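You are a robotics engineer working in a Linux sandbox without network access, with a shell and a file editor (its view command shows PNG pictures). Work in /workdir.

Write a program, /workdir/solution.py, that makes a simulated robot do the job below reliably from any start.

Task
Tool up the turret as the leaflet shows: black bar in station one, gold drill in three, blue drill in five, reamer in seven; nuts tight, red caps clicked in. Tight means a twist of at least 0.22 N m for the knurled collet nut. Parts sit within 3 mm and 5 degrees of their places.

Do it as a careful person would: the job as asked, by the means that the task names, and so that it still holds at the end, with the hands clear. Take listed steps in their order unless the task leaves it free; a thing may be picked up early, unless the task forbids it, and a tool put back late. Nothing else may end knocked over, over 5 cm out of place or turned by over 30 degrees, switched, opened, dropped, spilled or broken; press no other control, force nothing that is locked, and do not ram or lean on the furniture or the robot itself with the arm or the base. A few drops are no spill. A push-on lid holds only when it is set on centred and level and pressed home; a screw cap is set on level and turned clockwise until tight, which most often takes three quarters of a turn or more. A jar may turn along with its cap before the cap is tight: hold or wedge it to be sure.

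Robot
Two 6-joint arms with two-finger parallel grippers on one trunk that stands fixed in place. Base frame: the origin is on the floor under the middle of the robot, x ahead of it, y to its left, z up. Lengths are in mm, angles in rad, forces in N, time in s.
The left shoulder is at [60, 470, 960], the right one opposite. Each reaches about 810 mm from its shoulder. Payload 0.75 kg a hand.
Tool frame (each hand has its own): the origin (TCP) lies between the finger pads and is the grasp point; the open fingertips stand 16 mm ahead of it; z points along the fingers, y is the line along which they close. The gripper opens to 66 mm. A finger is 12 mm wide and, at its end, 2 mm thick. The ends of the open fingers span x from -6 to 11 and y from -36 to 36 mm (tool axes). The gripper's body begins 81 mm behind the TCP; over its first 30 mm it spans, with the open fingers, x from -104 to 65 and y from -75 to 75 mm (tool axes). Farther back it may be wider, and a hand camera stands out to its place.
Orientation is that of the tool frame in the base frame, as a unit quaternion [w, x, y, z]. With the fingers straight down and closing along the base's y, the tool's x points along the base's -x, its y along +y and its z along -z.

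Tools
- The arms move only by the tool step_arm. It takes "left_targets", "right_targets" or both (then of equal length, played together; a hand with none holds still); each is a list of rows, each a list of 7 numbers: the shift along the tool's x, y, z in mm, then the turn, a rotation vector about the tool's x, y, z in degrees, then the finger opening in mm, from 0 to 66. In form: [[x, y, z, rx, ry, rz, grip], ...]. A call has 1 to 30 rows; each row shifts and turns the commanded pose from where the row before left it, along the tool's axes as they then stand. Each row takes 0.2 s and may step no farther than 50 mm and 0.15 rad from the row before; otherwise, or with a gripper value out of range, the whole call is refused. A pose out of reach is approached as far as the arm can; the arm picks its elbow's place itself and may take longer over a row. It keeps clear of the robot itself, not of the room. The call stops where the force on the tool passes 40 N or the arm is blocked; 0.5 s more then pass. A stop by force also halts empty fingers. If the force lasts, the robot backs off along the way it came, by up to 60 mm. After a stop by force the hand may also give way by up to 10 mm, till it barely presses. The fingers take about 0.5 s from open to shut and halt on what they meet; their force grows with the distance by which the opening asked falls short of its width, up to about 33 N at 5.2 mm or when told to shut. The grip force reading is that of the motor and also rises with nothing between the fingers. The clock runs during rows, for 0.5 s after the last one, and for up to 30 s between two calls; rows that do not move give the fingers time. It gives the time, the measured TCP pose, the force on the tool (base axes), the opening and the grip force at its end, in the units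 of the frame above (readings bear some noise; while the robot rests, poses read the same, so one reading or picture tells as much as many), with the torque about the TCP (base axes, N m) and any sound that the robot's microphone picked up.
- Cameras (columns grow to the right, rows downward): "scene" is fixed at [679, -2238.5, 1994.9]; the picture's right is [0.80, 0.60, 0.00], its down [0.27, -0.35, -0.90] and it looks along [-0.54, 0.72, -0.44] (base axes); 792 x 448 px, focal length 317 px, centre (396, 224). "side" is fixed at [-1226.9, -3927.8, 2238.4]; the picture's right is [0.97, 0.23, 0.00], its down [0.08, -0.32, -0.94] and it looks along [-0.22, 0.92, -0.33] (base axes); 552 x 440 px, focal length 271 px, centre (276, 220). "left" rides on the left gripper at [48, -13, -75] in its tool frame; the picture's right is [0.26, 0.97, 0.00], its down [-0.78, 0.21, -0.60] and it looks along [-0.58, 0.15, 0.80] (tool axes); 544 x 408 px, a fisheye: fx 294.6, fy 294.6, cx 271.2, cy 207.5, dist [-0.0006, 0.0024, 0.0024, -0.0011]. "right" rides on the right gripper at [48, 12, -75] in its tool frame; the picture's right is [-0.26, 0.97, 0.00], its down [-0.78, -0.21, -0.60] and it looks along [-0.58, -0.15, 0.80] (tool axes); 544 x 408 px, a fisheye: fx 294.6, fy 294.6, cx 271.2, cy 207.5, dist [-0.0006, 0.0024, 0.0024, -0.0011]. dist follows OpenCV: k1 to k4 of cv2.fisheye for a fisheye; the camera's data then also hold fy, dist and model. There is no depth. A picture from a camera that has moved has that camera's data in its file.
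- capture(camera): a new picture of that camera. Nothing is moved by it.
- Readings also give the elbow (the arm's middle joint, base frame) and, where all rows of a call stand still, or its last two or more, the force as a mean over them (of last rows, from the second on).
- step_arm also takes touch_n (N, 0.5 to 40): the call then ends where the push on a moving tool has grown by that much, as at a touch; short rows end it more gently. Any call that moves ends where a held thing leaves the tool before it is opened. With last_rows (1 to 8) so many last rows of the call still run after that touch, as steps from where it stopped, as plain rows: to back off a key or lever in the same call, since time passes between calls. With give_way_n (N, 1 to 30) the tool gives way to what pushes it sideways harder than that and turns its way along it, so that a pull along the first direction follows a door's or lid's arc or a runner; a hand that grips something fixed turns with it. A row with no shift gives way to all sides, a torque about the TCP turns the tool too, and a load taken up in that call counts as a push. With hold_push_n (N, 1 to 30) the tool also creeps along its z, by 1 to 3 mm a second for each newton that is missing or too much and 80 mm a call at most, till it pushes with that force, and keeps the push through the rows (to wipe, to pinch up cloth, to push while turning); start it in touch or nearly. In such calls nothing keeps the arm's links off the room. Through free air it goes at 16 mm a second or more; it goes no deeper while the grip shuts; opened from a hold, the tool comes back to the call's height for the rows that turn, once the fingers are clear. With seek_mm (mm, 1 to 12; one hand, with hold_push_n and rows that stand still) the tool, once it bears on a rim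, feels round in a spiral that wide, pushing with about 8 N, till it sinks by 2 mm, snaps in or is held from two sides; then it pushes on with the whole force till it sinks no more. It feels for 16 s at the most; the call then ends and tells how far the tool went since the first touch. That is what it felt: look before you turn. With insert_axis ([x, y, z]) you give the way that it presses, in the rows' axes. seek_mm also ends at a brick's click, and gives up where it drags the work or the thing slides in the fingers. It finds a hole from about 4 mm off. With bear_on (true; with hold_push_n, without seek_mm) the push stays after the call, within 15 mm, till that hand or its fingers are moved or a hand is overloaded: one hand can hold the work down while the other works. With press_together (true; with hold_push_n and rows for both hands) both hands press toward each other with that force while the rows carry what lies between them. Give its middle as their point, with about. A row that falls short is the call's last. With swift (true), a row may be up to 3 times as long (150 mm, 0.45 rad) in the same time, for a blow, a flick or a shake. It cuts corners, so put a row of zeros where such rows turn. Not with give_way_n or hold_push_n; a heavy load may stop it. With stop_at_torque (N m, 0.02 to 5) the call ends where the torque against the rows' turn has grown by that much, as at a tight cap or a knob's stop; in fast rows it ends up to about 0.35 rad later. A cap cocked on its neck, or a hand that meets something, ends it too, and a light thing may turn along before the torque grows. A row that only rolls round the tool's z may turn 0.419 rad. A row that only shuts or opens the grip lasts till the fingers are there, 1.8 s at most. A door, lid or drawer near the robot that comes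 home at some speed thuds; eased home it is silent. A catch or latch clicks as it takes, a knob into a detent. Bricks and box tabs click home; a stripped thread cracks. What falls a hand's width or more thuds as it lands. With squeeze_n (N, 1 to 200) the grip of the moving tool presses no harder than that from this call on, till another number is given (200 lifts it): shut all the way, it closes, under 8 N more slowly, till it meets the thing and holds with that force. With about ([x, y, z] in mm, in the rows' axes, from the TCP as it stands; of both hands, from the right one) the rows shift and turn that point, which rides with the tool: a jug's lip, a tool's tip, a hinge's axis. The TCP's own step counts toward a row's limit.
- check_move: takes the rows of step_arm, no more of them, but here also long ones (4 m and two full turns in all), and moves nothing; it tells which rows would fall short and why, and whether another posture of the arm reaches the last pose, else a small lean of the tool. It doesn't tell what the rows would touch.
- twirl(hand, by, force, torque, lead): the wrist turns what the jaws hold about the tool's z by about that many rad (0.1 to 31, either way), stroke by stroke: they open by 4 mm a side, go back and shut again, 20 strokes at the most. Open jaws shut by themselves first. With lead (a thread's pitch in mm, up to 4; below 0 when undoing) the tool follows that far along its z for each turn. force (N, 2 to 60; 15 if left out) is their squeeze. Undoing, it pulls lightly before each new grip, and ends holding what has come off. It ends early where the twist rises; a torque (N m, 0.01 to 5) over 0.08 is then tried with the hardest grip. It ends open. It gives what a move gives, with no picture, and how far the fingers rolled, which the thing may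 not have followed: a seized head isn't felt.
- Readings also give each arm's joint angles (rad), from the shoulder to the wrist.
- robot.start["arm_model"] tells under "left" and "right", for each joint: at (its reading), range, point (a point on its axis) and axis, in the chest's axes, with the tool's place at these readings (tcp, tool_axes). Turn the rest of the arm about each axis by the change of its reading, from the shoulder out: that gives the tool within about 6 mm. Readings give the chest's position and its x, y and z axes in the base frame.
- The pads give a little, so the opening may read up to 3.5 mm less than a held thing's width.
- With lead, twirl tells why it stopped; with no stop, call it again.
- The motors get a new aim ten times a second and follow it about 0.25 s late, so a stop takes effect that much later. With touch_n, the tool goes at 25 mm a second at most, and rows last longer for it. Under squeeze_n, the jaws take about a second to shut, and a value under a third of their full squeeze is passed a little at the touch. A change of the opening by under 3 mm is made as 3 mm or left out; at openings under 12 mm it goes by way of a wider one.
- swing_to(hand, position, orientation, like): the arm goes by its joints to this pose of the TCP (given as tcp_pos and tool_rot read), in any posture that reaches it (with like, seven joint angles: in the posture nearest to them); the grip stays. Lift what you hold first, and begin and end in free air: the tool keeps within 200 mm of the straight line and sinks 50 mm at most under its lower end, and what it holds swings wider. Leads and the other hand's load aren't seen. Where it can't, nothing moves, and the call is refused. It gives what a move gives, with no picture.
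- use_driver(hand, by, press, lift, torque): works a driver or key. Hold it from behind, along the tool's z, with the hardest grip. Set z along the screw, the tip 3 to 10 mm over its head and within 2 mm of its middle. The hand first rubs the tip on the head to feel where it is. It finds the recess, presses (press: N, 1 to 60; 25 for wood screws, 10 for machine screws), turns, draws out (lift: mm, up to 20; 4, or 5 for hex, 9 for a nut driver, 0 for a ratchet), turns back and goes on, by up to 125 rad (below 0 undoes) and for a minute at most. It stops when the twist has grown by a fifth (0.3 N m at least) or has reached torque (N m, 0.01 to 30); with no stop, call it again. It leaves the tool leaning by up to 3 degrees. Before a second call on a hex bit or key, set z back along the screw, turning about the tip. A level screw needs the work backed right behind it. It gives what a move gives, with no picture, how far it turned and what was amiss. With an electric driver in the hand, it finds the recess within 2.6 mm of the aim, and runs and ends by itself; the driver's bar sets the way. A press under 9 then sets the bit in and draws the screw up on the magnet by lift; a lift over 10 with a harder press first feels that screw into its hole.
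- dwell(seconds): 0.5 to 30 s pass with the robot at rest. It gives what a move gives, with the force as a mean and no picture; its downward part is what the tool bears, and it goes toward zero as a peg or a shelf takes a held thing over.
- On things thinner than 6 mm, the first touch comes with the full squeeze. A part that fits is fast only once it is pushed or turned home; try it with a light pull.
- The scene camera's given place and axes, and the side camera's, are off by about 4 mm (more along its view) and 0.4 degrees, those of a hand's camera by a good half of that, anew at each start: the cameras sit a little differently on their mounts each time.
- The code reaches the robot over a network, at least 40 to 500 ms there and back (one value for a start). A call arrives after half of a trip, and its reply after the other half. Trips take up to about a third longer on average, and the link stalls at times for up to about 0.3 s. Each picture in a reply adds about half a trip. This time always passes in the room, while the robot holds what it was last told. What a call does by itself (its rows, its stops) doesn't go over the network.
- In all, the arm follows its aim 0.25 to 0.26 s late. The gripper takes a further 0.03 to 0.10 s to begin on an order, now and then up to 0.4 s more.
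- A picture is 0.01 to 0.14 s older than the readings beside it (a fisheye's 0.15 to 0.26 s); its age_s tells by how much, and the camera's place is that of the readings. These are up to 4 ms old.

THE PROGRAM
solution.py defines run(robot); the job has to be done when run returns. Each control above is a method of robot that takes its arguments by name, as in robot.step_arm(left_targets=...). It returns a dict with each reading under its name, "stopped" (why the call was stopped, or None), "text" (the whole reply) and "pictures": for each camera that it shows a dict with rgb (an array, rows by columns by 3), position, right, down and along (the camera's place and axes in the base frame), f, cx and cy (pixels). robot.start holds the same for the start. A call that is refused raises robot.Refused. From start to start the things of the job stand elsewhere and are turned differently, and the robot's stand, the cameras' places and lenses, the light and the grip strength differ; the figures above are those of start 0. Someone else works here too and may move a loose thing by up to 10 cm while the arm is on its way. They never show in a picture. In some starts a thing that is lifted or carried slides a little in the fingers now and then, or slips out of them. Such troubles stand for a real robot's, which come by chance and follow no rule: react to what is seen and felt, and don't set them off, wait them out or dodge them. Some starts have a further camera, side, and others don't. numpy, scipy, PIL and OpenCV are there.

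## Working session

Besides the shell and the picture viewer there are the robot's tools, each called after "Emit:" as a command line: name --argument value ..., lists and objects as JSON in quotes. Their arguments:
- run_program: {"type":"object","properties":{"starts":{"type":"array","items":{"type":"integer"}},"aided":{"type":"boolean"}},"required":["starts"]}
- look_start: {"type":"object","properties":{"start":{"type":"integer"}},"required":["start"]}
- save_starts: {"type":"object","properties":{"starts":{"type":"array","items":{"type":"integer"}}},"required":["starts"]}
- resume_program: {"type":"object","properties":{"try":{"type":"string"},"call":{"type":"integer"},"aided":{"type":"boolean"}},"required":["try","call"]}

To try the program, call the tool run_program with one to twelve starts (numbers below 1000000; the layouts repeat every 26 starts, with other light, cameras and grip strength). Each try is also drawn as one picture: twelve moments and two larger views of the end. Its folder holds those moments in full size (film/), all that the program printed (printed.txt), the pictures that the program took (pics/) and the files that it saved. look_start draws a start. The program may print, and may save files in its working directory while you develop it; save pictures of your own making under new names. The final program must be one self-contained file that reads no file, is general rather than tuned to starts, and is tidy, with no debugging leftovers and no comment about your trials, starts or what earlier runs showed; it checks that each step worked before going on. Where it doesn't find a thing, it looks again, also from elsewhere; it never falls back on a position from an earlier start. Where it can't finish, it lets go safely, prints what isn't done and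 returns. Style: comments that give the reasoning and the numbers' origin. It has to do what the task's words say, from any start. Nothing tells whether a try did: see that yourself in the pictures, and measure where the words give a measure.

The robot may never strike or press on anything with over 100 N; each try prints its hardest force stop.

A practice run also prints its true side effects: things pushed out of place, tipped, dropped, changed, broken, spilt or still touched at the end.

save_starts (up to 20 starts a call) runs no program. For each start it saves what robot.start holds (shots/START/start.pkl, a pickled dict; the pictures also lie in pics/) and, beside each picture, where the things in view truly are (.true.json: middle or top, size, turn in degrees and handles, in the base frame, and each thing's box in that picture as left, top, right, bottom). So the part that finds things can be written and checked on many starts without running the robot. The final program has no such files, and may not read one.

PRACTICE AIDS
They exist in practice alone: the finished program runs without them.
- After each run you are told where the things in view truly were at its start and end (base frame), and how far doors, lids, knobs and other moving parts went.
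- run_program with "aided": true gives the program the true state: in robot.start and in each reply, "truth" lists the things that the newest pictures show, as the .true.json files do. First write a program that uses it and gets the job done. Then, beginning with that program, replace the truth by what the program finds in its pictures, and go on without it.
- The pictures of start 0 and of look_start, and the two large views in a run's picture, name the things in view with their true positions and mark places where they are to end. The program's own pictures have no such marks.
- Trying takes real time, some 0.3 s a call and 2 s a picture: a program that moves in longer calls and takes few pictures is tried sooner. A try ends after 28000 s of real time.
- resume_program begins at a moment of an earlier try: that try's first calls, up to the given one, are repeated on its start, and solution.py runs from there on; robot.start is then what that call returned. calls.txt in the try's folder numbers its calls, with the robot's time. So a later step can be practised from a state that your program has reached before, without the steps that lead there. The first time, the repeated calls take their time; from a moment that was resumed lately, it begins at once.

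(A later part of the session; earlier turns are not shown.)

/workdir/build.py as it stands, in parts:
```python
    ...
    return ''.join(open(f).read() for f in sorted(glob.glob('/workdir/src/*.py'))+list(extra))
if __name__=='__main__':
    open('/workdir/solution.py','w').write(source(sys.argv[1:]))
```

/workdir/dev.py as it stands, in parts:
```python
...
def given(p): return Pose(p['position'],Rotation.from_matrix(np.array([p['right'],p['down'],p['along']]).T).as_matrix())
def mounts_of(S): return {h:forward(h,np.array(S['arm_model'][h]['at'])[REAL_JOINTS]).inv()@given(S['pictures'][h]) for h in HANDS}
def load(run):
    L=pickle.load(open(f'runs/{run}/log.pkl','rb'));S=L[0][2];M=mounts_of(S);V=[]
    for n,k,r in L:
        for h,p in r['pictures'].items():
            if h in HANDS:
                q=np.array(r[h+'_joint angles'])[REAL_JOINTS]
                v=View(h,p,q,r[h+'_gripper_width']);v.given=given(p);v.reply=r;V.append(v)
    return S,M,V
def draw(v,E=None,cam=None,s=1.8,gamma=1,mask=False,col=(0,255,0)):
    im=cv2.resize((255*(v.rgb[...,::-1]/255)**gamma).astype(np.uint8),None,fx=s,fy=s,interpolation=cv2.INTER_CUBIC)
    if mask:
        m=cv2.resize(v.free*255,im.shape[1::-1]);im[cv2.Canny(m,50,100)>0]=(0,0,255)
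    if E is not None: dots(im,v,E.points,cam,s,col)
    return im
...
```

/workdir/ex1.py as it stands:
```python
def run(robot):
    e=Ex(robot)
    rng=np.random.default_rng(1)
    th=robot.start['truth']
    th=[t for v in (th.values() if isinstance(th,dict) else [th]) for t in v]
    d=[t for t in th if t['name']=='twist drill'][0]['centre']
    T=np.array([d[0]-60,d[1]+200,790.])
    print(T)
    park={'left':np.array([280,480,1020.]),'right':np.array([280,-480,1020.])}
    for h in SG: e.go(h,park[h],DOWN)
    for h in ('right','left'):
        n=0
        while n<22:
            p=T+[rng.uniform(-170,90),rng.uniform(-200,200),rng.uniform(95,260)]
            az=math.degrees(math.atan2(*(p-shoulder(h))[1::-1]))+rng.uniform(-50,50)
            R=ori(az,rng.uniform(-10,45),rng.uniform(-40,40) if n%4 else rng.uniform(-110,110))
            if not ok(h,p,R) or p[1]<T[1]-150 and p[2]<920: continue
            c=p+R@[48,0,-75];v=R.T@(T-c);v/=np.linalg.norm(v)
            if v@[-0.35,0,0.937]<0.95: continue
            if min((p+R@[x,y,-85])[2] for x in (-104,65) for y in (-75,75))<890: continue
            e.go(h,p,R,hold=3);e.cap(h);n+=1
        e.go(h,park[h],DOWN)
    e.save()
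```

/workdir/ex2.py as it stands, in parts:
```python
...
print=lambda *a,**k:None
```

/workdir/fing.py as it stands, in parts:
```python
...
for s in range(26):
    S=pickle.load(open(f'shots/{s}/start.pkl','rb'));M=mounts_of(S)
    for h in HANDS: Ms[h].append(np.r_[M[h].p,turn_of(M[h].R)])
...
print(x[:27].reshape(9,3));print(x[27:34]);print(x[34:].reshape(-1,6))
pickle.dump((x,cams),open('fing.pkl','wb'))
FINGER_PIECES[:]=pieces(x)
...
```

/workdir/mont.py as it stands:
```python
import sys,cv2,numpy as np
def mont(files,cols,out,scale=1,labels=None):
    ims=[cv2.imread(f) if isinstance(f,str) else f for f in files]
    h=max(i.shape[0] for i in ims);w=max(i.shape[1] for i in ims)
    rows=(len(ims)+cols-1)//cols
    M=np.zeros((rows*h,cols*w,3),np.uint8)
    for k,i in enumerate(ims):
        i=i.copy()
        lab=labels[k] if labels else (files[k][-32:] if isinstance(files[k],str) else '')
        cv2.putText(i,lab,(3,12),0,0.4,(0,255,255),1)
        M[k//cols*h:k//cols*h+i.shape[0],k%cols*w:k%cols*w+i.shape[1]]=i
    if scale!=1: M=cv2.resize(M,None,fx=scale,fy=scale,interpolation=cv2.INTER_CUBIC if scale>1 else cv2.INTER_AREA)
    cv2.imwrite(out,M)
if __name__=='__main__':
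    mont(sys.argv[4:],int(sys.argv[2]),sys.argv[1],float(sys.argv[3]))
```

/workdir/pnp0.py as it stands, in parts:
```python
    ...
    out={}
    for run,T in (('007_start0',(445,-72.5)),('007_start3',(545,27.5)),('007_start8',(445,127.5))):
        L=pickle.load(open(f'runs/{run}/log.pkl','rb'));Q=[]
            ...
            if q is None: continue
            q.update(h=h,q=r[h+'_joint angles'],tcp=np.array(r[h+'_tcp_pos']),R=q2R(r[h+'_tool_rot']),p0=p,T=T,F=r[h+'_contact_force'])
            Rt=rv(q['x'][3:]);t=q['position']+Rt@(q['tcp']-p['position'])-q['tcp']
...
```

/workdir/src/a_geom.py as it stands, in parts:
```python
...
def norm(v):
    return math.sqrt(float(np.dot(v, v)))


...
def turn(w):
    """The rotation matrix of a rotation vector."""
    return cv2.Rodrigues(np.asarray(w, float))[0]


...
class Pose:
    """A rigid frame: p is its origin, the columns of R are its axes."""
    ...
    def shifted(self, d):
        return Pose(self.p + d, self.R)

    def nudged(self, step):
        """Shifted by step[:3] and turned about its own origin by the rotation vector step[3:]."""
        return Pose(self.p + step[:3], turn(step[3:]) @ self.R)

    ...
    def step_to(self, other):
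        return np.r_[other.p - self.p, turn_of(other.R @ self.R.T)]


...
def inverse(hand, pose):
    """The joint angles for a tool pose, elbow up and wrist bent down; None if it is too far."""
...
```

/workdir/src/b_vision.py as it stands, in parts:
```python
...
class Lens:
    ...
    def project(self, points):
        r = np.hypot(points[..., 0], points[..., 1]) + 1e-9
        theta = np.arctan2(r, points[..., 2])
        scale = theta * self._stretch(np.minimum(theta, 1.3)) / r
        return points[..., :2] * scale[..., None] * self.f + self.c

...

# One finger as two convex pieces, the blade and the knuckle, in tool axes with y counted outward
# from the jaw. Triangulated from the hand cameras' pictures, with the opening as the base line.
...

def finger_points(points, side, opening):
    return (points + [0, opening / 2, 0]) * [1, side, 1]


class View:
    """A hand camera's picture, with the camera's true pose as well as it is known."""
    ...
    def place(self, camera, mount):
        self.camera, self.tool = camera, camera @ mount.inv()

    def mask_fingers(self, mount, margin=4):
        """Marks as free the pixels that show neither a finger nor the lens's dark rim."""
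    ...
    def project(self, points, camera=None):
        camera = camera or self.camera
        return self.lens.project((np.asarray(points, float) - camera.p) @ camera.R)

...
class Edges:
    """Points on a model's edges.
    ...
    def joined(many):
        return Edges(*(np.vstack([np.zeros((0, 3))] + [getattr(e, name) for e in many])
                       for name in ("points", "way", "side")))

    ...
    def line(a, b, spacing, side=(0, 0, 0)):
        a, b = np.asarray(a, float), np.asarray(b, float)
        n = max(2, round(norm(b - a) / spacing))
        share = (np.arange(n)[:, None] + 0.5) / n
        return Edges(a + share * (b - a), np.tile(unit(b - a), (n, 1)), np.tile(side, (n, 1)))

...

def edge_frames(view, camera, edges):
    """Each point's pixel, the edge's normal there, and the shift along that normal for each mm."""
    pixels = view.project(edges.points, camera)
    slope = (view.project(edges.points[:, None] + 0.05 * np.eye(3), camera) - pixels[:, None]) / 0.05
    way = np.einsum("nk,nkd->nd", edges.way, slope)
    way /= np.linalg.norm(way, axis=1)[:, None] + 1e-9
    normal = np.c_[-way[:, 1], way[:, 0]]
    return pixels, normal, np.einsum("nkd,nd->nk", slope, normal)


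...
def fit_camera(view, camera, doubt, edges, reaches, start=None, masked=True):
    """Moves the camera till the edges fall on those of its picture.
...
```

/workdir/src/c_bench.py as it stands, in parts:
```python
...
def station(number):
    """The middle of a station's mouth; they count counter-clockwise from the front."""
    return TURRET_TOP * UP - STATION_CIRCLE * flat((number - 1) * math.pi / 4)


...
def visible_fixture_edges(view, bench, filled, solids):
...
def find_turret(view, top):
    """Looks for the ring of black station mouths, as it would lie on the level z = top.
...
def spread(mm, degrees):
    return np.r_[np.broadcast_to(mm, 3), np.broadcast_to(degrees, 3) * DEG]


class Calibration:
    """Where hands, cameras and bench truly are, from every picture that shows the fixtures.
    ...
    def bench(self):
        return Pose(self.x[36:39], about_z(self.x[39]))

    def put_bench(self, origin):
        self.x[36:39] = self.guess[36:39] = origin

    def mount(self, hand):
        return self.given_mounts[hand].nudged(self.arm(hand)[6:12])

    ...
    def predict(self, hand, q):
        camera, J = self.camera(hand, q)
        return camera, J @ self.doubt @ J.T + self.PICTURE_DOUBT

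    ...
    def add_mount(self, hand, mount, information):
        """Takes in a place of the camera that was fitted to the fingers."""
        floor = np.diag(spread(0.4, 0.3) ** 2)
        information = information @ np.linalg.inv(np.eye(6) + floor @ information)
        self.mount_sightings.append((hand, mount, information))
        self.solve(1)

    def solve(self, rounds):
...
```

View /workdir/v/a.png

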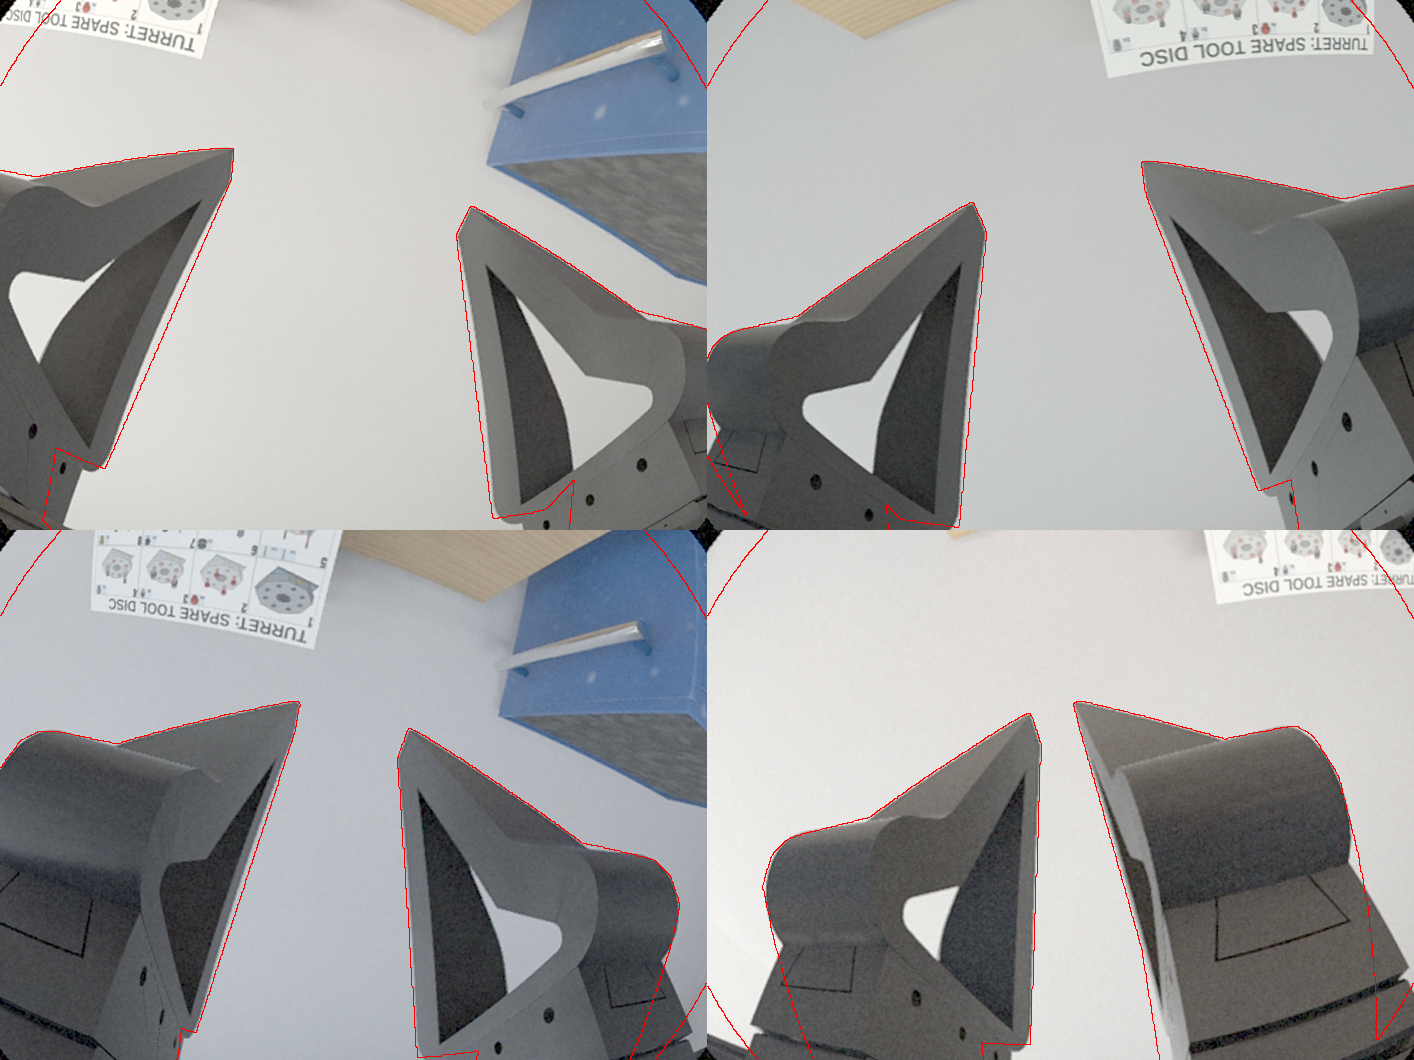

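```bash
cd /workdir && cat > fing2.py <<'E'
from dev import *
NOM={h:Pose(*v) for h,v in pickle.load(open('nom.pkl','rb')).items()}
x,cams=pickle.load(open('fing.pkl','rb'));b=x[:27].reshape(9,3)
def seg(a,c,t0,t1): return (a+(c-a)*t0,a+(c-a)*t1)
FE=[seg(b[0],b[1],.15,.85),seg(b[0],b[3],.03,.75),seg(b[2],b[7],.05,.95)]
def edges(w):
    out=[]
    for sd in (-1,1):
        for a,c in FE:
            a,c=finger_points(a,sd,w),finger_points(c,sd,w)
            out.append(Edges.line(a,c,1.0,finger_points(np.array([5,5,-10.]),sd,w)-(a+c)/2))
    return Edges.joined(out)
R=[];ims=[]
for s in range(26):
    S=pickle.load(open(f'shots/{s}/start.pkl','rb'))
    for h in HANDS:
        v=View(h,S['pictures'][h],None,S[h+'_gripper_width']);v.mask_fingers(NOM[h])
        E=edges(v.opening);best=None
        c0=NOM[h].shifted([.9,0,-4])
        for d in [np.zeros(3)]+list(np.vstack([np.eye(3),-np.eye(3)])*2.5):
            r=fit_camera(v,c0,np.diag(spread([2,2,3],.25)**2),E,(10,6,3,2),start=c0.shifted(d),masked=False)
            if best is None or r[2]>best[2]: best=r
        st=NOM[h].step_to(best[0])/[1,1,1,DEG,DEG,DEG]
        R.append(np.r_[st,best[2],v.opening,HANDS.index(h)])
R=np.array(R);print(R[:14]);print(np.sort(R[:,6]))
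for k in (0,1):
    g=R[(R[:,6]>.55)&(R[:,8]==k)];print(len(g),g.mean(0),g.std(0))
g=R[(R[:,6]>.55)];print(len(g),g.mean(0),g.std(0))
E
python3 fing2.py
```

```text
[[-0.01  1.34 -5.65 -0.17  0.04 -0.08  0.99 66.    0.  ]
 [ 1.2  -1.13 -3.89 -0.   -0.01 -0.05  0.93 66.    1.  ]
 [ 5.66 -0.61 -6.08 -0.23  0.3  -0.02  0.93 65.9   0.  ]
 [ 4.7  -1.14 -6.91 -0.12  0.06  0.18  0.89 65.9   1.  ]
 [ 3.65  0.07 -6.83 -0.22  0.2   0.02  0.82 66.1   0.  ]
 [ 2.91  1.26 -4.4  -0.18  0.2   0.23  0.92 66.1   1.  ]
 [ 2.5   0.9  -5.47 -0.24  0.21 -0.04  0.93 66.    0.  ]
 [ 0.42 -2.24 -0.32  0.21  0.27  0.09  0.91 66.    1.  ]
 [ 1.77  3.3  -2.34 -0.11  0.27  0.03  0.95 65.9   0.  ]
 [ 3.53  1.09 -2.41  0.04  0.12  0.13  0.96 65.9   1.  ]
 [ 3.49 -0.79 -6.94 -0.15  0.16 -0.15  0.96 65.9   0.  ]
 [ 0.31 -0.62 -1.75  0.1   0.14  0.12  0.88 65.9   1.  ]
 [ 2.4   0.16 -4.31 -0.21  0.13 -0.02  0.93 66.    0.  ]
 [ 2.44  0.24 -4.25  0.11  0.14  0.01  0.98 66.    1.  ]]
[0.8  0.82 0.86 0.86 0.86 0.87 0.87 0.87 0.88 0.89 0.89 0.9  0.91 0.91 0.91 0.92 0.92 0.92 0.92 0.92 0.93 0.93 0.93 0.93 0.93 0.93 0.93 0.93 0.93 0.94 0.95 0.95 0.95 0.96 0.96 0.96 0.96 0.96 0.96
 0.96 0.96 0.96 0.96 0.97 0.97 0.97 0.97 0.98 0.98 0.98 0.99 0.99]
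26 [ 1.88  0.21 -4.   -0.15  0.15 -0.03  0.94 65.98  0.  ] [1.64 1.72 2.07 0.1  0.09 0.09 0.03 0.07 0.  ]
26 [ 1.73  0.53 -3.09  0.05  0.15  0.01  0.92 65.98  1.  ] [1.43 1.36 3.04 0.11 0.07 0.23 0.05 0.07 0.  ]
52 [ 1.8   0.37 -3.55 -0.05  0.15 -0.01  0.93 65.98  0.5 ] [1.54 1.56 2.64 0.15 0.08 0.17 0.04 0.07 0.5 ]
```

```bash
cd /workdir && python3 - <<'E'
from dev import *
NOM={h:Pose(*v) for h,v in pickle.load(open('nom.pkl','rb')).items()}
x,cams=pickle.load(open('fing.pkl','rb'));b=x[:27].reshape(9,3)
c=np.array([47.75,0,-74.5])
def T(p): return (p-c-[1.8,0,-3.55])@turn([0,-0.15*DEG,0]).T+c-[0,0,0.4]
print(T(b));print(T(np.array([x[27],0,x[28]])))
E
python3 - <<'E'
import re
f='/workdir/src/b_vision.py';s=open(f).read()
a=s.index('# One finger as two convex pieces');b=s.index('def finger_points')
s=s[:a]+'''# One finger as convex pieces (blade, knuckle, foot), in tool axes with y counted outward from the
# jaw. Triangulated from the hand cameras' pictures, with the opening as the base line.
TIP_BACK, TIP_FRONT, TIP_OUTER = np.array([(-1.1, 0, 16.3), (8.7, 0.05, 16.4), (8.55, 1.7, 16.8)])
BLADE_HEEL, BLADE_RIDGE = np.array([(-27.4, 7.3, -54.8), (14.0, 14.3, -11.2)])
FINGER_PIECES = [
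    np.array([TIP_BACK, TIP_FRONT, TIP_OUTER, BLADE_HEEL, BLADE_RIDGE, (-24, 20, -55), (18, 5.5, -41), (20, 27, -41.5)]),
    np.array([(17.5 + 10 * math.cos(a), y, -49.5 + 10 * math.sin(a)) for y in (6.3, 26.8) for a in np.arange(12) / 1.9]),
    np.array([(x, y, z) for x, z in ((-27, -55), (22, -55), (26, -72), (-20, -78)) for y in (7, 29)], float)]


'''+s[b:]
s=s.replace('''def edge_frames(view''','''def finger_edges(opening):
    """The edges of the fingers that stand out against what lies behind: end, back and ridge."""
    lines = []
    for side in (-1, 1):
        inside = finger_points(np.array([4.0, 5.0, -7.0]), side, opening)
        for a, b, first, last in ((TIP_BACK, TIP_FRONT, 0.15, 0.85), (TIP_BACK, BLADE_HEEL, 0.03, 0.75),
                                  (TIP_OUTER, BLADE_RIDGE, 0.05, 0.95)):
            a, b = finger_points(a + np.outer([first, last], b - a), side, opening)
            lines.append(Edges.line(a, b, 1.0, inside - (a + b) / 2))
    return Edges.joined(lines)


def edge_frames(view''')
open(f,'w').write(s)
E
cat > t2.py <<'E'
from dev import *
NOM={h:Pose(*v) for h,v in pickle.load(open('nom.pkl','rb')).items()}
def fit_mount(cal,v):
    m=cal.given_mounts[v.hand];E=finger_edges(v.opening);v.mask_fingers(m)
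    tries=[fit_camera(v,m,np.diag(spread([2,2,3],.25)**2),E,(10,6,3,2),start=m.shifted(d),masked=False) for d in [np.zeros(3),*(np.vstack([np.eye(3),-np.eye(3)])*2.5)]]
    return max(tries,key=lambda r:r[2])
for run in sys.argv[1:]:
    S,M,V=load(run)
    d=[t for t in S['truth'] if t['name']=='twist drill'][0]['centre']
    print(run,'T',d[0]-59.5,d[1]+192.5)
    cal=Calibration(NOM)
    for v in V[:2]:
        r=fit_mount(cal,v);print(NOM[v.hand].step_to(r[0])/[1,1,1,DEG,DEG,DEG],r[2]);cal.add_mount(v.hand,r[0],r[1][0])
    known={h:0 for h in HANDS};ims=[]
    for i,v in enumerate(V[2:]):
        t0=time.time()
        h=v.hand;cam,doubt=cal.predict(h,v.q);v.place(cam,cal.mount(h));v.mask_fingers(cal.mount(h))
        start=None;reach=(6,3,2)
        if known[h]<4:
            f=find_turret(v,800.)
            if f is None: print(i,'no turret');continue
            px,nums,mid=f
            if not cal.sightings: cal.put_bench(mid-UP*TURRET_TOP);cam,doubt=cal.predict(h,v.q)
            X=cal.bench(np.array([station(n) for n in nums]));start=cam
            for it in range(8):
                u=v.project(X,start);J=np.stack([(v.project(X,start.nudged(e*1e-4))-u).ravel()/1e-4 for e in np.eye(6)],1)
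                P=np.linalg.inv(doubt)
                start=start.nudged(np.linalg.solve(J.T@J+P,J.T@(px-u).ravel()+P@start.step_to(cam)))
            v.place(start,cal.mount(h));reach=(8,6,4,3,2)
        E=visible_fixture_edges(v,cal.bench,(),[])
        fit,(inf,pull),ag,n=fit_camera(v,cam,doubt,E,reach,start=start)
        print(i,h,'ag %.2f n %d'%(ag,n),cam.step_to(fit)/[1,1,1,DEG,DEG,DEG],'px %.1f'%np.median(np.linalg.norm(v.project(E.points,cam)-v.project(E.points,fit),axis=1)),'%.2fs'%(time.time()-t0))
        if ag>.4: cal.add(h,v.q,fit,inf,pull);known[h]+=1
        v.fit=fit;v.E=E
        if i in (3,9,28,35): ims.append(draw(v,E,fit,1.5))
    print(cal.x[:6]/DEG,cal.x[6:9],cal.x[12:15],cal.x[18:24]/DEG,cal.x[24:27],cal.x[30:33],cal.x[36:])
    mont(ims,2,'v/a.png')
E
python3 t2.py 007_start0
```

```text
[[ -1.1   -0.02  16.27]
 [  8.69   0.07  16.39]
 [  8.55   1.68  16.8 ]
 [-27.39   7.32 -54.79]
 [-23.85  20.   -55.04]
 [ 18.11   5.5  -40.93]
 [ 20.16  27.16 -41.53]
 [ 14.02  14.26 -11.2 ]
 [ 10.49   6.     5.05]]
[ 17.51   0.   -49.48]
007_start0 T 445.5 -79.5
[-0.7  -1.15 -0.83 -0.02 -0.07 -0.05] 0.9249107235135379
[-1.9   1.36 -2.58 -0.16 -0.03 -0.08] 0.9866464010538453
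0 right ag 0.87 n 522 [-3.48  0.75 -3.46 -0.84 -0.69  0.53] px 2.4 0.10s
1 right ag 0.87 n 436 [3.05 1.81 4.11 0.8  0.12 0.12] px 6.7 0.08s
2 right ag 0.86 n 449 [-0.7   0.18 -0.55 -0.07  0.22 -0.05] px 1.4 0.07s
3 right ag 0.86 n 306 [-0.07  1.3   0.4  -0.05 -0.19 -0.12] px 1.7 0.07s
4 right ag 0.86 n 300 [-0.4  -0.26 -0.23  0.03 -0.05 -0.18] px 0.5 0.01s
5 right ag 0.83 n 478 [ 0.24  0.39 -0.25 -0.01 -0.11 -0.  ] px 0.5 0.01s
6 right ag 0.87 n 446 [ 0.01 -0.24  0.11 -0.08  0.07 -0.01] px 0.6 0.01s
7 right ag 0.88 n 393 [ 0.16 -0.24 -0.12 -0.02  0.02 -0.1 ] px 0.6 0.01s
8 right ag 0.90 n 452 [ 0.2   0.14  0.3   0.09 -0.05 -0.01] px 0.6 0.01s
9 right ag 0.79 n 454 [ 0.42  0.62 -0.65  0.05  0.06 -0.05] px 0.4 0.01s
10 right ag 0.89 n 422 [-0.08 -0.79 -0.74  0.1   0.04  0.11] px 0.6 0.01s
11 right ag 0.90 n 255 [ 0.12  0.02  0.58  0.07 -0.04 -0.12] px 0.7 0.01s
12 right ag 0.91 n 287 [-0.04  0.36  0.13 -0.02  0.01 -0.04] px 0.3 0.01s
13 right ag 0.85 n 461 [-0.16 -0.43 -0.96  0.03  0.11  0.11] px 1.1 0.01s
14 right ag 0.88 n 389 [ 0.36  0.1   0.14 -0.09 -0.03 -0.1 ] px 0.8 0.01s
15 right ag 0.86 n 416 [-0.09  0.27  0.66  0.05 -0.01 -0.07] px 0.6 0.01s
16 right ag 0.85 n 437 [ 0.13  0.01  0.46  0.06  0.03 -0.08] px 0.6 0.01s
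17 right ag 0.88 n 431 [ 0.04 -0.91 -0.58  0.1   0.03  0.05] px 0.5 0.01s
18 right ag 0.90 n 568 [ 0.24 -0.84 -0.94  0.01 -0.06  0.02] px 0.6 0.01s
19 right ag 0.87 n 335 [-0.14 -0.18 -0.36 -0.18  0.15 -0.11] px 1.6 0.01s
20 right ag 0.84 n 413 [ 0.42  0.05  0.35  0.12 -0.07 -0.09] px 0.5 0.01s
21 right ag 0.86 n 452 [ 0.16 -0.03 -0.22  0.02 -0.02 -0.02] px 0.2 0.02s
22 left ag 0.77 n 380 [ 2.4  -0.3   3.78 -2.07  2.1   4.12] px 10.0 0.09s
23 left ag 0.86 n 504 [ 2.47 -0.02 -0.23 -0.7   1.    0.36] px 3.3 0.07s
24 left ag 0.75 n 525 [ 0.35 -0.51 -1.56  0.1  -0.01  0.02] px 1.3 0.08s
25 left ag 0.89 n 400 [ 0.15  0.21  0.3   0.01 -0.05  0.08] px 0.7 0.07s
26 left ag 0.87 n 398 [ 0.81  0.47 -0.01 -0.09  0.15 -0.09] px 0.2 0.01s
27 left ag 0.89 n 528 [ 0.03 -0.91  0.22  0.05 -0.18 -0.1 ] px 0.6 0.01s
28 left ag 0.86 n 283 [ 0.25  0.17  0.27 -0.01  0.01 -0.05] px 0.2 0.01s
29 left ag 0.83 n 561 [-0.54 -0.83  0.18  0.04 -0.06  0.05] px 0.3 0.01s
30 left ag 0.85 n 559 [-0.72 -0.29  0.56  0.15 -0.02  0.11] px 0.5 0.01s
31 left ag 0.89 n 333 [ 0.05 -0.05  0.12  0.04 -0.04 -0.04] px 0.1 0.01s
32 left ag 0.87 n 425 [ 0.58 -0.17 -0.65  0.05  0.02 -0.  ] px 0.4 0.01s
33 left ag 0.83 n 467 [-0.09 -0.54  0.35 -0.1  -0.12  0.1 ] px 1.2 0.01s
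34 left ag 0.86 n 475 [ 0.02 -0.07  0.08 -0.   -0.    0.02] px 0.1 0.01s
35 left ag 0.89 n 488 [-0.87  0.13 -0.96  0.25  0.13 -0.09] px 2.3 0.02s
36 left ag 0.86 n 541 [-0.11 -0.28  0.49 -0.04 -0.06 -0.06] px 0.7 0.01s
37 left ag 0.87 n 564 [-0.56 -0.64 -0.09 -0.01  0.02 -0.02] px 0.6 0.01s
38 left ag 0.87 n 591 [-0.45 -0.62 -1.12  0.2   0.07  0.13] px 1.2 0.01s
39 left ag 0.87 n 555 [ 1.28  1.32 -0.12 -0.22 -0.02 -0.23] px 0.7 0.01s
40 left ag 0.89 n 599 [ 0.11  0.41  0.35 -0.05  0.01 -0.09] px 0.4 0.01s
41 left ag 0.90 n 534 [-0.04  0.1   0.13 -0.02  0.02 -0.27] px 1.1 0.01s
42 left ag 0.86 n 532 [ 0.03 -0.06  1.08  0.02 -0.03 -0.13] px 0.4 0.01s
43 left ag 0.93 n 453 [ 0.07 -0.26  0.42  0.03  0.07 -0.12] px 0.6 0.01s
[-0.82  0.22  0.11  3.13 -0.48  3.82] [-2.06  1.35 -2.91] [ 0.1   1.29 -0.19] [-0.03  0.37 -0.14 -0.09  0.36 -0.39] [-1.33 -1.45 -0.85] [-0.1  -1.29  0.18] [445.33 -82.02 741.53  -0.  ]
```

View /workdir/v/a.png

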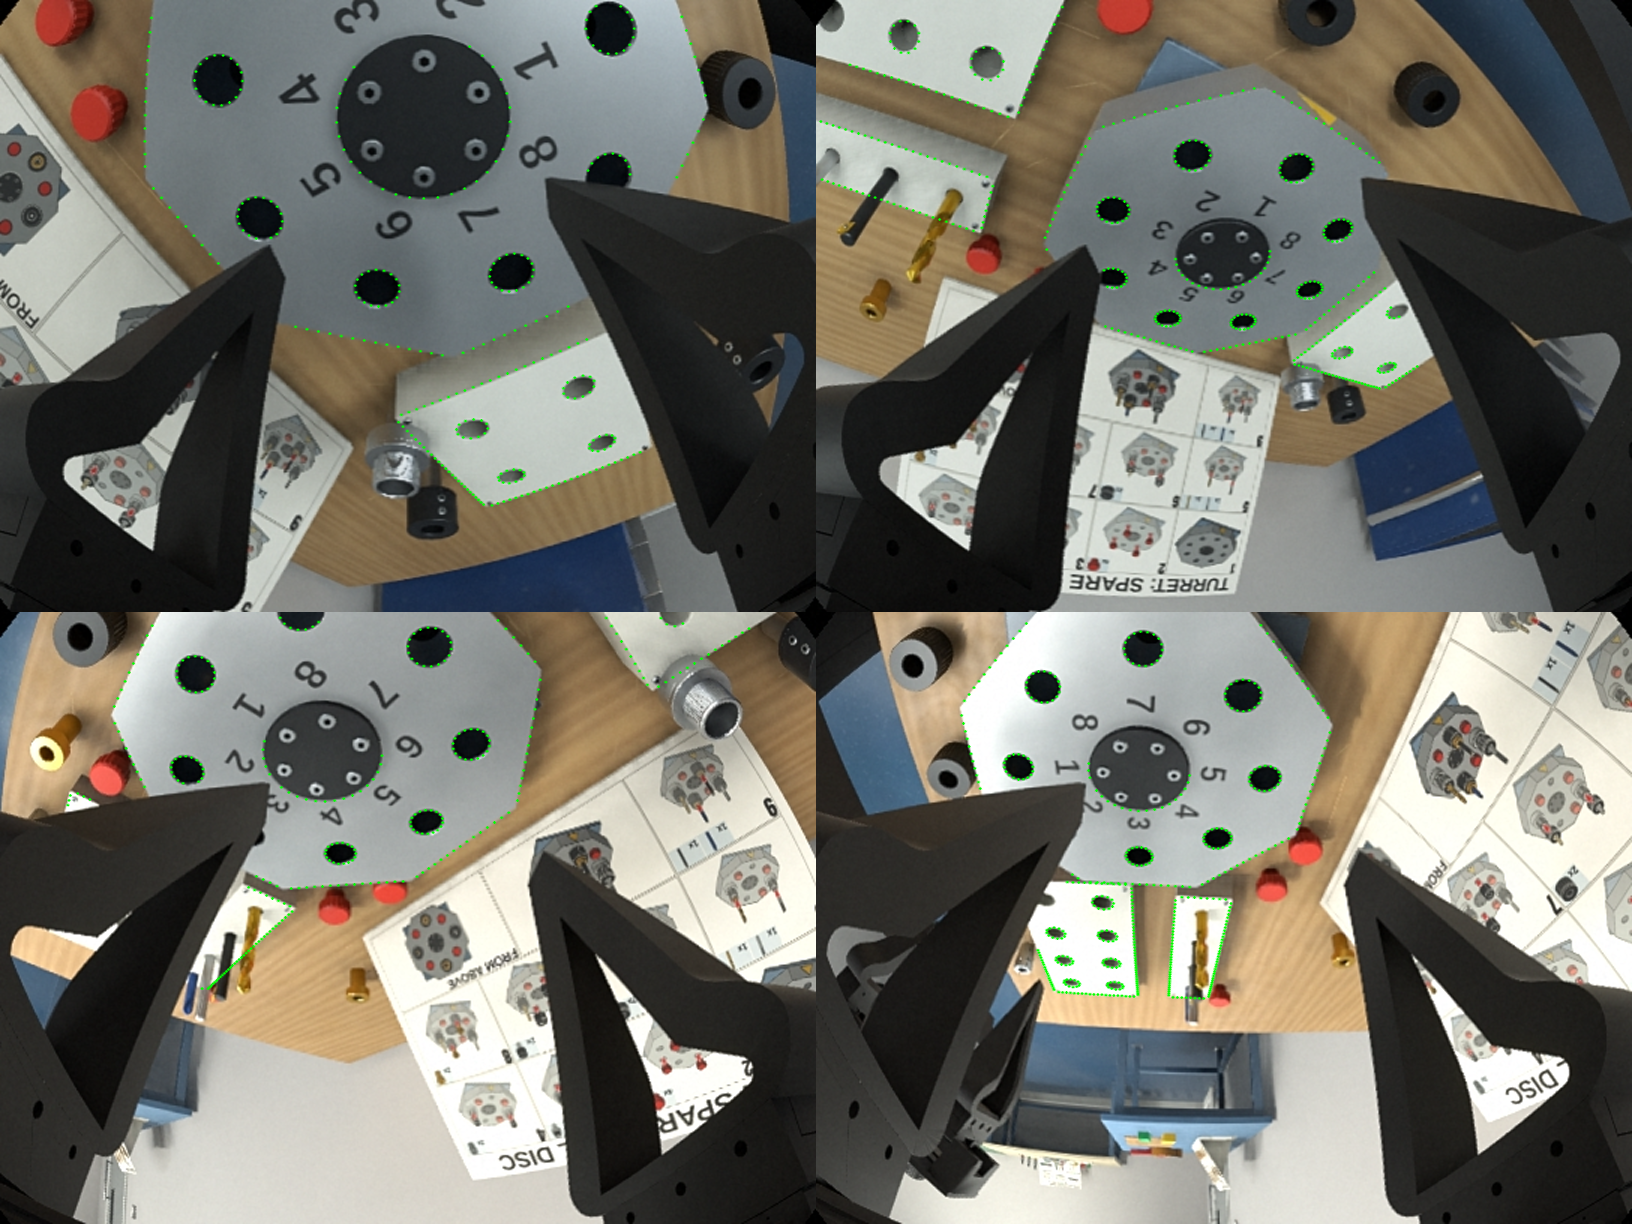

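```bash
cd /workdir && ls runs/006_start0/pics | grep png | tr '\n' ' '; tail -25 runs/006_start0/solution.py; python3 - <<'E'
import glob,cv2,numpy as np
from mont import mont
fs=sorted(glob.glob('runs/006_start0/pics/*.png'))
fs=[f for f in fs if '000_' not in f]
ims=[(255*(cv2.imread(f)/255)**0.55).astype(np.uint8) for f in fs[:12]]
mont(ims,4,'v/a.png',0.8,[f[-14:] for f in fs])
E
python3 - <<'E'
import json,glob
for s in range(26):
    for f in glob.glob(f'/workdir/shots/{s}/pics/*.true.json'):
        d=[t for t in json.load(open(f))['things'] if t['name'] in('twist drill','boring bar','reamer','spot drill')]
        if d: 
            k={'twist drill':0,'boring bar':1,'reamer':2,'spot drill':3}[d[0]['name']]
            print(s,(d[0]['centre'][0]-60,d[0]['centre'][1]+192+55*k),end='; ');break
E
```

```text
000_left.png 000_right.png 000_scene.png 000_side.png 076_right.png 079_right.png 083_right.png 087_right.png 091_right.png 095_right.png             r=s.call('step_arm',**{h+'_targets':rows[i:i+30]},**k)
        s.show(h,'go')
        return r
    def cap(s,h):
        r=s.r.capture(camera=h); s.log.append(('capture',{'camera':h},dict(s.last,**r))); return r
    def save(s): pickle.dump(s.log,open('log.pkl','wb'))
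def run(robot):
    e=Ex(robot)
    h='right'
    p=np.array([400,-250,950.])
    e.go('left',np.array([350,350,1050.]),DOWN)
    e.go(h,p,DOWN)
    for i in range(3): e.go(h,p,DOWN)
    for ax in range(3):
        d=np.eye(3)[ax]
        for k in (1,2,3,4,6,8,12,8,6,4,2,0,-4,-8,-12,-8,-4,0): e.go(h,p+d*k,DOWN)
    # hand portraits
    e.go('left',np.array([400,130,1050.]),DOWN)
    for yaw in (0,45,90,-45,-90):
        e.go('left',np.array([400,130,1050.]),Rz(yaw)@DOWN,grip=66 if yaw!=45 else 20)
        e.go('right',np.array([400,-130,1080.]),ori(90,55)); e.cap('right')
    e.go('left',np.array([400,130,1050.]),DOWN,grip=66)
    e.go('right',np.array([400,-130,1130.]),ori(90,80)); e.cap('right')
    e.go('right',np.array([350,-300,1000.]),DOWN)
    e.save()
0 (445.0, -80.0); 1 (445.0, 19.0); 2 (495.0, -131.0); 3 (545.0, 19.0); 4 (445.0, -81.0); 5 (495.0, 19.0); 6 (445.0, 19.0); 7 (495.0, 70.0); 8 (445.0, 120.0); 9 (495.0, 19.0); 10 (495.0, 20.0); 11 (445.0, 20.0); 12 (495.0, -81.0); 13 (495.0, 19.0); 14 (495.0, -80.0); 15 (445.0, 119.0); 16 (445.0, -30.0); 17 (495.0, -81.0); 18 (495.0, 20.0); 19 (495.0, -30.0); 20 (495.0, -31.0); 21 (445.0, 19.0); 22 (495.0, -31.0); 23 (495.0, -30.0); 24 (495.0, 20.0); 25 (495.0, -31.0); 
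```

View /workdir/v/a.png

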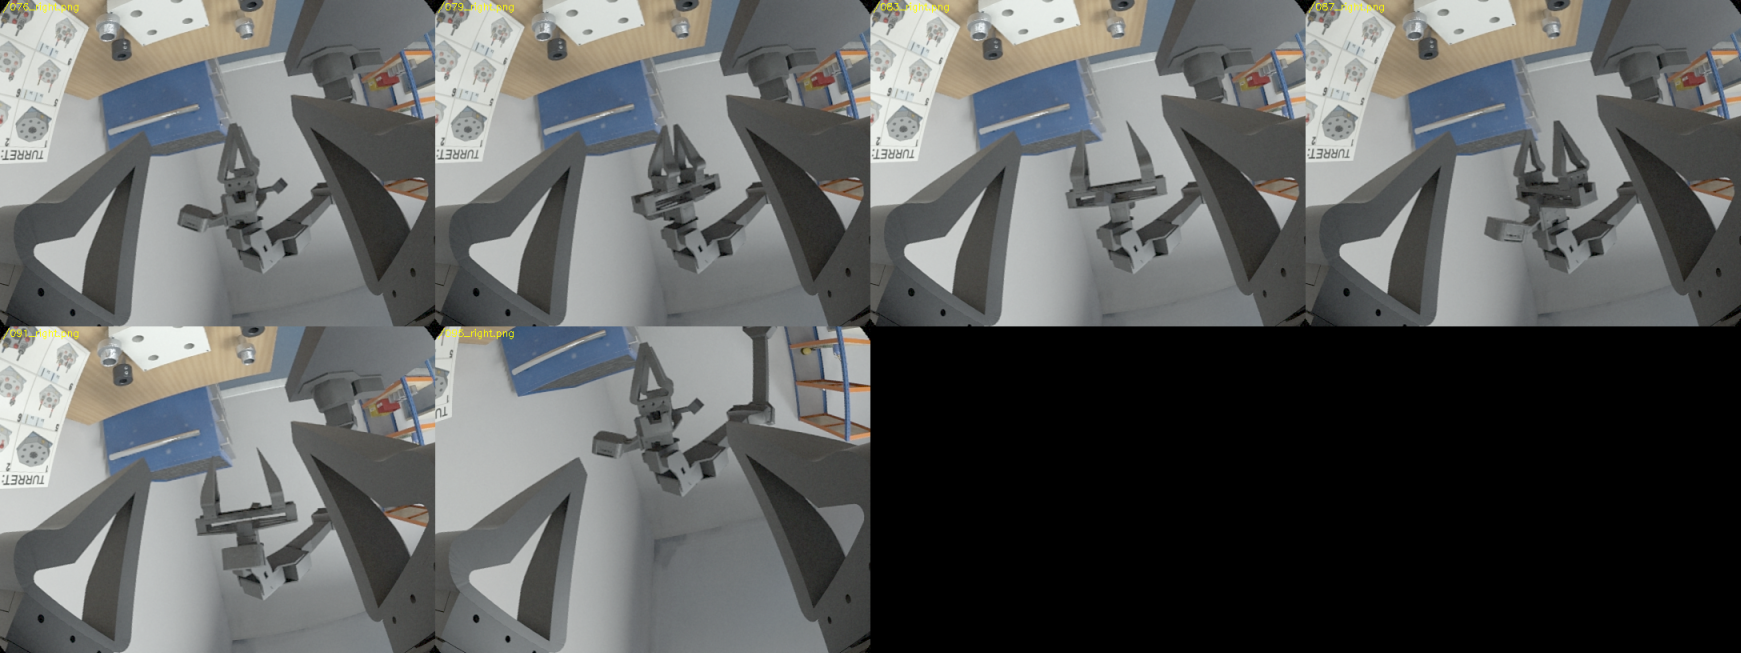

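```bash
cd /workdir && cat > t3.py <<'E'
from dev import *
NOM={h:Pose(*v) for h,v in pickle.load(open('nom.pkl','rb')).items()}
def rd(r,h):
    w=r[h+'_tool_rot'];return Pose(r[h+'_tcp_pos'],Rotation.from_quat([*w[1:],w[0]]).as_matrix())
def fit_mount(cal,v):
    m=cal.given_mounts[v.hand];E=finger_edges(v.opening);v.mask_fingers(m)
    tries=[fit_camera(v,m,np.diag(spread([2,2,3],.25)**2),E,(10,6,3,2),start=m.shifted(d),masked=False) for d in [np.zeros(3),*(np.vstack([np.eye(3),-np.eye(3)])*2.5)]]
    return max(tries,key=lambda r:r[2])
def calibrate(V,src,NOM=NOM):
    cal=Calibration(NOM)
    for v in V[:2]:
        r=fit_mount(cal,v);cal.add_mount(v.hand,r[0],r[1][0])
    known={h:0 for h in HANDS};out=[]
    for i,v in enumerate(V[2:]):
        h=v.hand;q=src(v)
        cam,doubt=cal.predict(h,q);v.place(cam,cal.mount(h));v.mask_fingers(cal.mount(h))
        start=None;reach=(6,3,2)
        if known[h]<4:
            f=find_turret(v,800.)
            if f is None: continue
            px,nums,mid=f
            if not cal.sightings: cal.put_bench(mid-UP*TURRET_TOP);cam,doubt=cal.predict(h,q)
            X=cal.bench(np.array([station(n) for n in nums]));start=cam
            for it in range(8):
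                u=v.project(X,start);J=np.stack([(v.project(X,start.nudged(e*1e-4))-u).ravel()/1e-4 for e in np.eye(6)],1)
                P=np.linalg.inv(doubt)
                start=start.nudged(np.linalg.solve(J.T@J+P,J.T@(px-u).ravel()+P@start.step_to(cam)))
            v.place(start,cal.mount(h));reach=(8,6,4,3,2)
        E=visible_fixture_edges(v,cal.bench,(),[])
        fit,(inf,pull),ag,n=fit_camera(v,cam,doubt,E,reach,start=start)
        if ag>.4: cal.add(h,q,fit,inf,pull);known[h]+=1
        v.place(fit,cal.mount(h))
        if known[h]>6: out.append(np.r_[(fit@cal.mount(h).inv()).p-(cam@cal.mount(h).inv()).p,cam.step_to(fit)[3:]/DEG])
    return cal,np.array(out)
if __name__=='__main__':
  for run in ('007_start0','007_start3','007_start8'):
    S,M,V=load(run)
    for name,src in (('joints',lambda v:v.q),('tcp',lambda v:inverse(v.hand,rd(v.reply,v.hand))),('pic',lambda v:inverse(v.hand,v.given@NOM[v.hand].inv()))):
        cal,o=calibrate(V,src);print(run,name,o.std(0))
    d=np.array([NOM[v.hand].step_to(rd(v.reply,v.hand).inv()@v.given) for v in V]);print(' pic vs tcp',d.mean(0)*[1,1,1,57,57,57],d.std(0)*[1,1,1,57,57,57])
    d=np.array([inverse(v.hand,rd(v.reply,v.hand))-v.q for v in V]);print(' q tcp vs q',d.mean(0)*1e3,d.std(0)*1e3)
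    # lag
    L=pickle.load(open(f'runs/{run}/log.pkl','rb'));C={h:rd(S,h) for h in HANDS};R=[]
    for n,k,r in L:
        for h in HANDS:
            if h+'_targets' in k:
                qs=[inverse(h,C[h])]
                for row in k[h+'_targets']:
                    C[h]=C[h]@Pose(row[:3],turn(np.radians(row[3:6])))
                    if any(row[:6]): qs.append(inverse(h,C[h]))
                if qs[-1] is None or qs[-2] is None or any('reach' in kk for kk in r): continue
                R.append((HANDS.index(h),qs[-1]-qs[-2],np.array(r[h+'_joint angles'])[REAL_JOINTS]-qs[-1]))
    for hi in (0,1):
        dq=np.array([r[1] for r in R if r[0]==hi]);e=np.array([r[2] for r in R if r[0]==hi])
        up=np.array([np.median(e[dq[:,j]>.01,j]) for j in range(6)]);dn=np.array([np.median(e[dq[:,j]<-.01,j]) for j in range(6)])
        sd=np.array([np.std(e[dq[:,j]>.01,j]) for j in range(6)])
        print('  ',HANDS[hi],'band',(dn-up)/2*1e3,'mid',(dn+up)/2*1e3,'sd',sd*1e3)
E
python3 t3.py
```

```text
007_start0 joints [0.39 0.43 0.6  0.09 0.06 0.09]
007_start0 tcp [0.36 0.37 0.56 0.1  0.05 0.08]
007_start0 pic [0.21 0.35 0.38 0.07 0.05 0.08]
 pic vs tcp [ 0.41  0.02 -0.28 -0.01  0.05 -0.02] [0.48 0.68 0.47 0.09 0.07 0.06]
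 q tcp vs q [ 0.07 -0.64  0.83 -0.05 -0.58  1.31] [0.71 2.68 5.32 1.38 3.14 1.32]
   left band [ 2.65  7.21  6.77 -4.39 28.99  2.6 ] mid [ 0.08  4.27 -1.39 -5.33 26.73 -7.63] sd [ 280.6   180.54   86.02   79.38   61.86 1106.94]
   right band [ 4.34  8.31  4.77  0.3  -0.32  5.29] mid [-0.35  5.19  0.14  1.55  1.25  1.92] sd [1.91 5.12 3.7  4.85 3.72 2.51]
007_start3 joints [0.38 0.35 0.45 0.07 0.09 0.06]
007_start3 tcp [0.29 0.37 0.36 0.06 0.08 0.09]
007_start3 pic [0.27 0.33 0.37 0.05 0.06 0.06]
 pic vs tcp [-0.19  0.5  -0.03  0.    0.07 -0.03] [0.57 0.35 0.32 0.05 0.06 0.06]
 q tcp vs q [-0.16 -0.18  0.45  0.44 -0.64  0.66] [0.66 1.27 2.32 1.74 1.98 1.76]
   left band [2.05 8.62 6.28 0.93 0.09 5.8 ] mid [-0.67  6.72 -1.34 -4.93  5.78 -2.38] sd [2.98 7.31 6.22 3.74 8.75 4.64]
   right band [3.   9.39 5.69 0.76 2.43 5.8 ] mid [-0.76  3.69  1.74  1.18  4.64 -3.92] sd [3.17 6.65 7.99 5.3  7.71 4.32]
007_start8 joints [0.29 0.3  0.55 0.12 0.08 0.08]
007_start8 tcp [0.27 0.28 0.45 0.1  0.06 0.08]
007_start8 pic [0.23 0.32 0.41 0.09 0.06 0.07]
 pic vs tcp [ 0.46  0.21 -0.4   0.02  0.03 -0.09] [0.3  0.45 0.25 0.06 0.09 0.06]
 q tcp vs q [-0.01 -0.25  0.65 -0.03 -0.98  0.59] [0.85 0.96 1.5  1.56 1.32 1.65]
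   left band [ 3.45  6.75  6.63 -0.42  2.2   5.88] mid [ 1.94  9.84 -1.95 -7.23  4.75  1.67] sd [2.24 5.27 5.5  4.19 7.1  3.99]
   right band [3.34 8.09 6.98 0.05 3.12 6.76] mid [-1.21 -1.76  8.56  1.43  1.57  0.47] sd [2.91 4.72 7.05 2.8  4.6  3.62]
```

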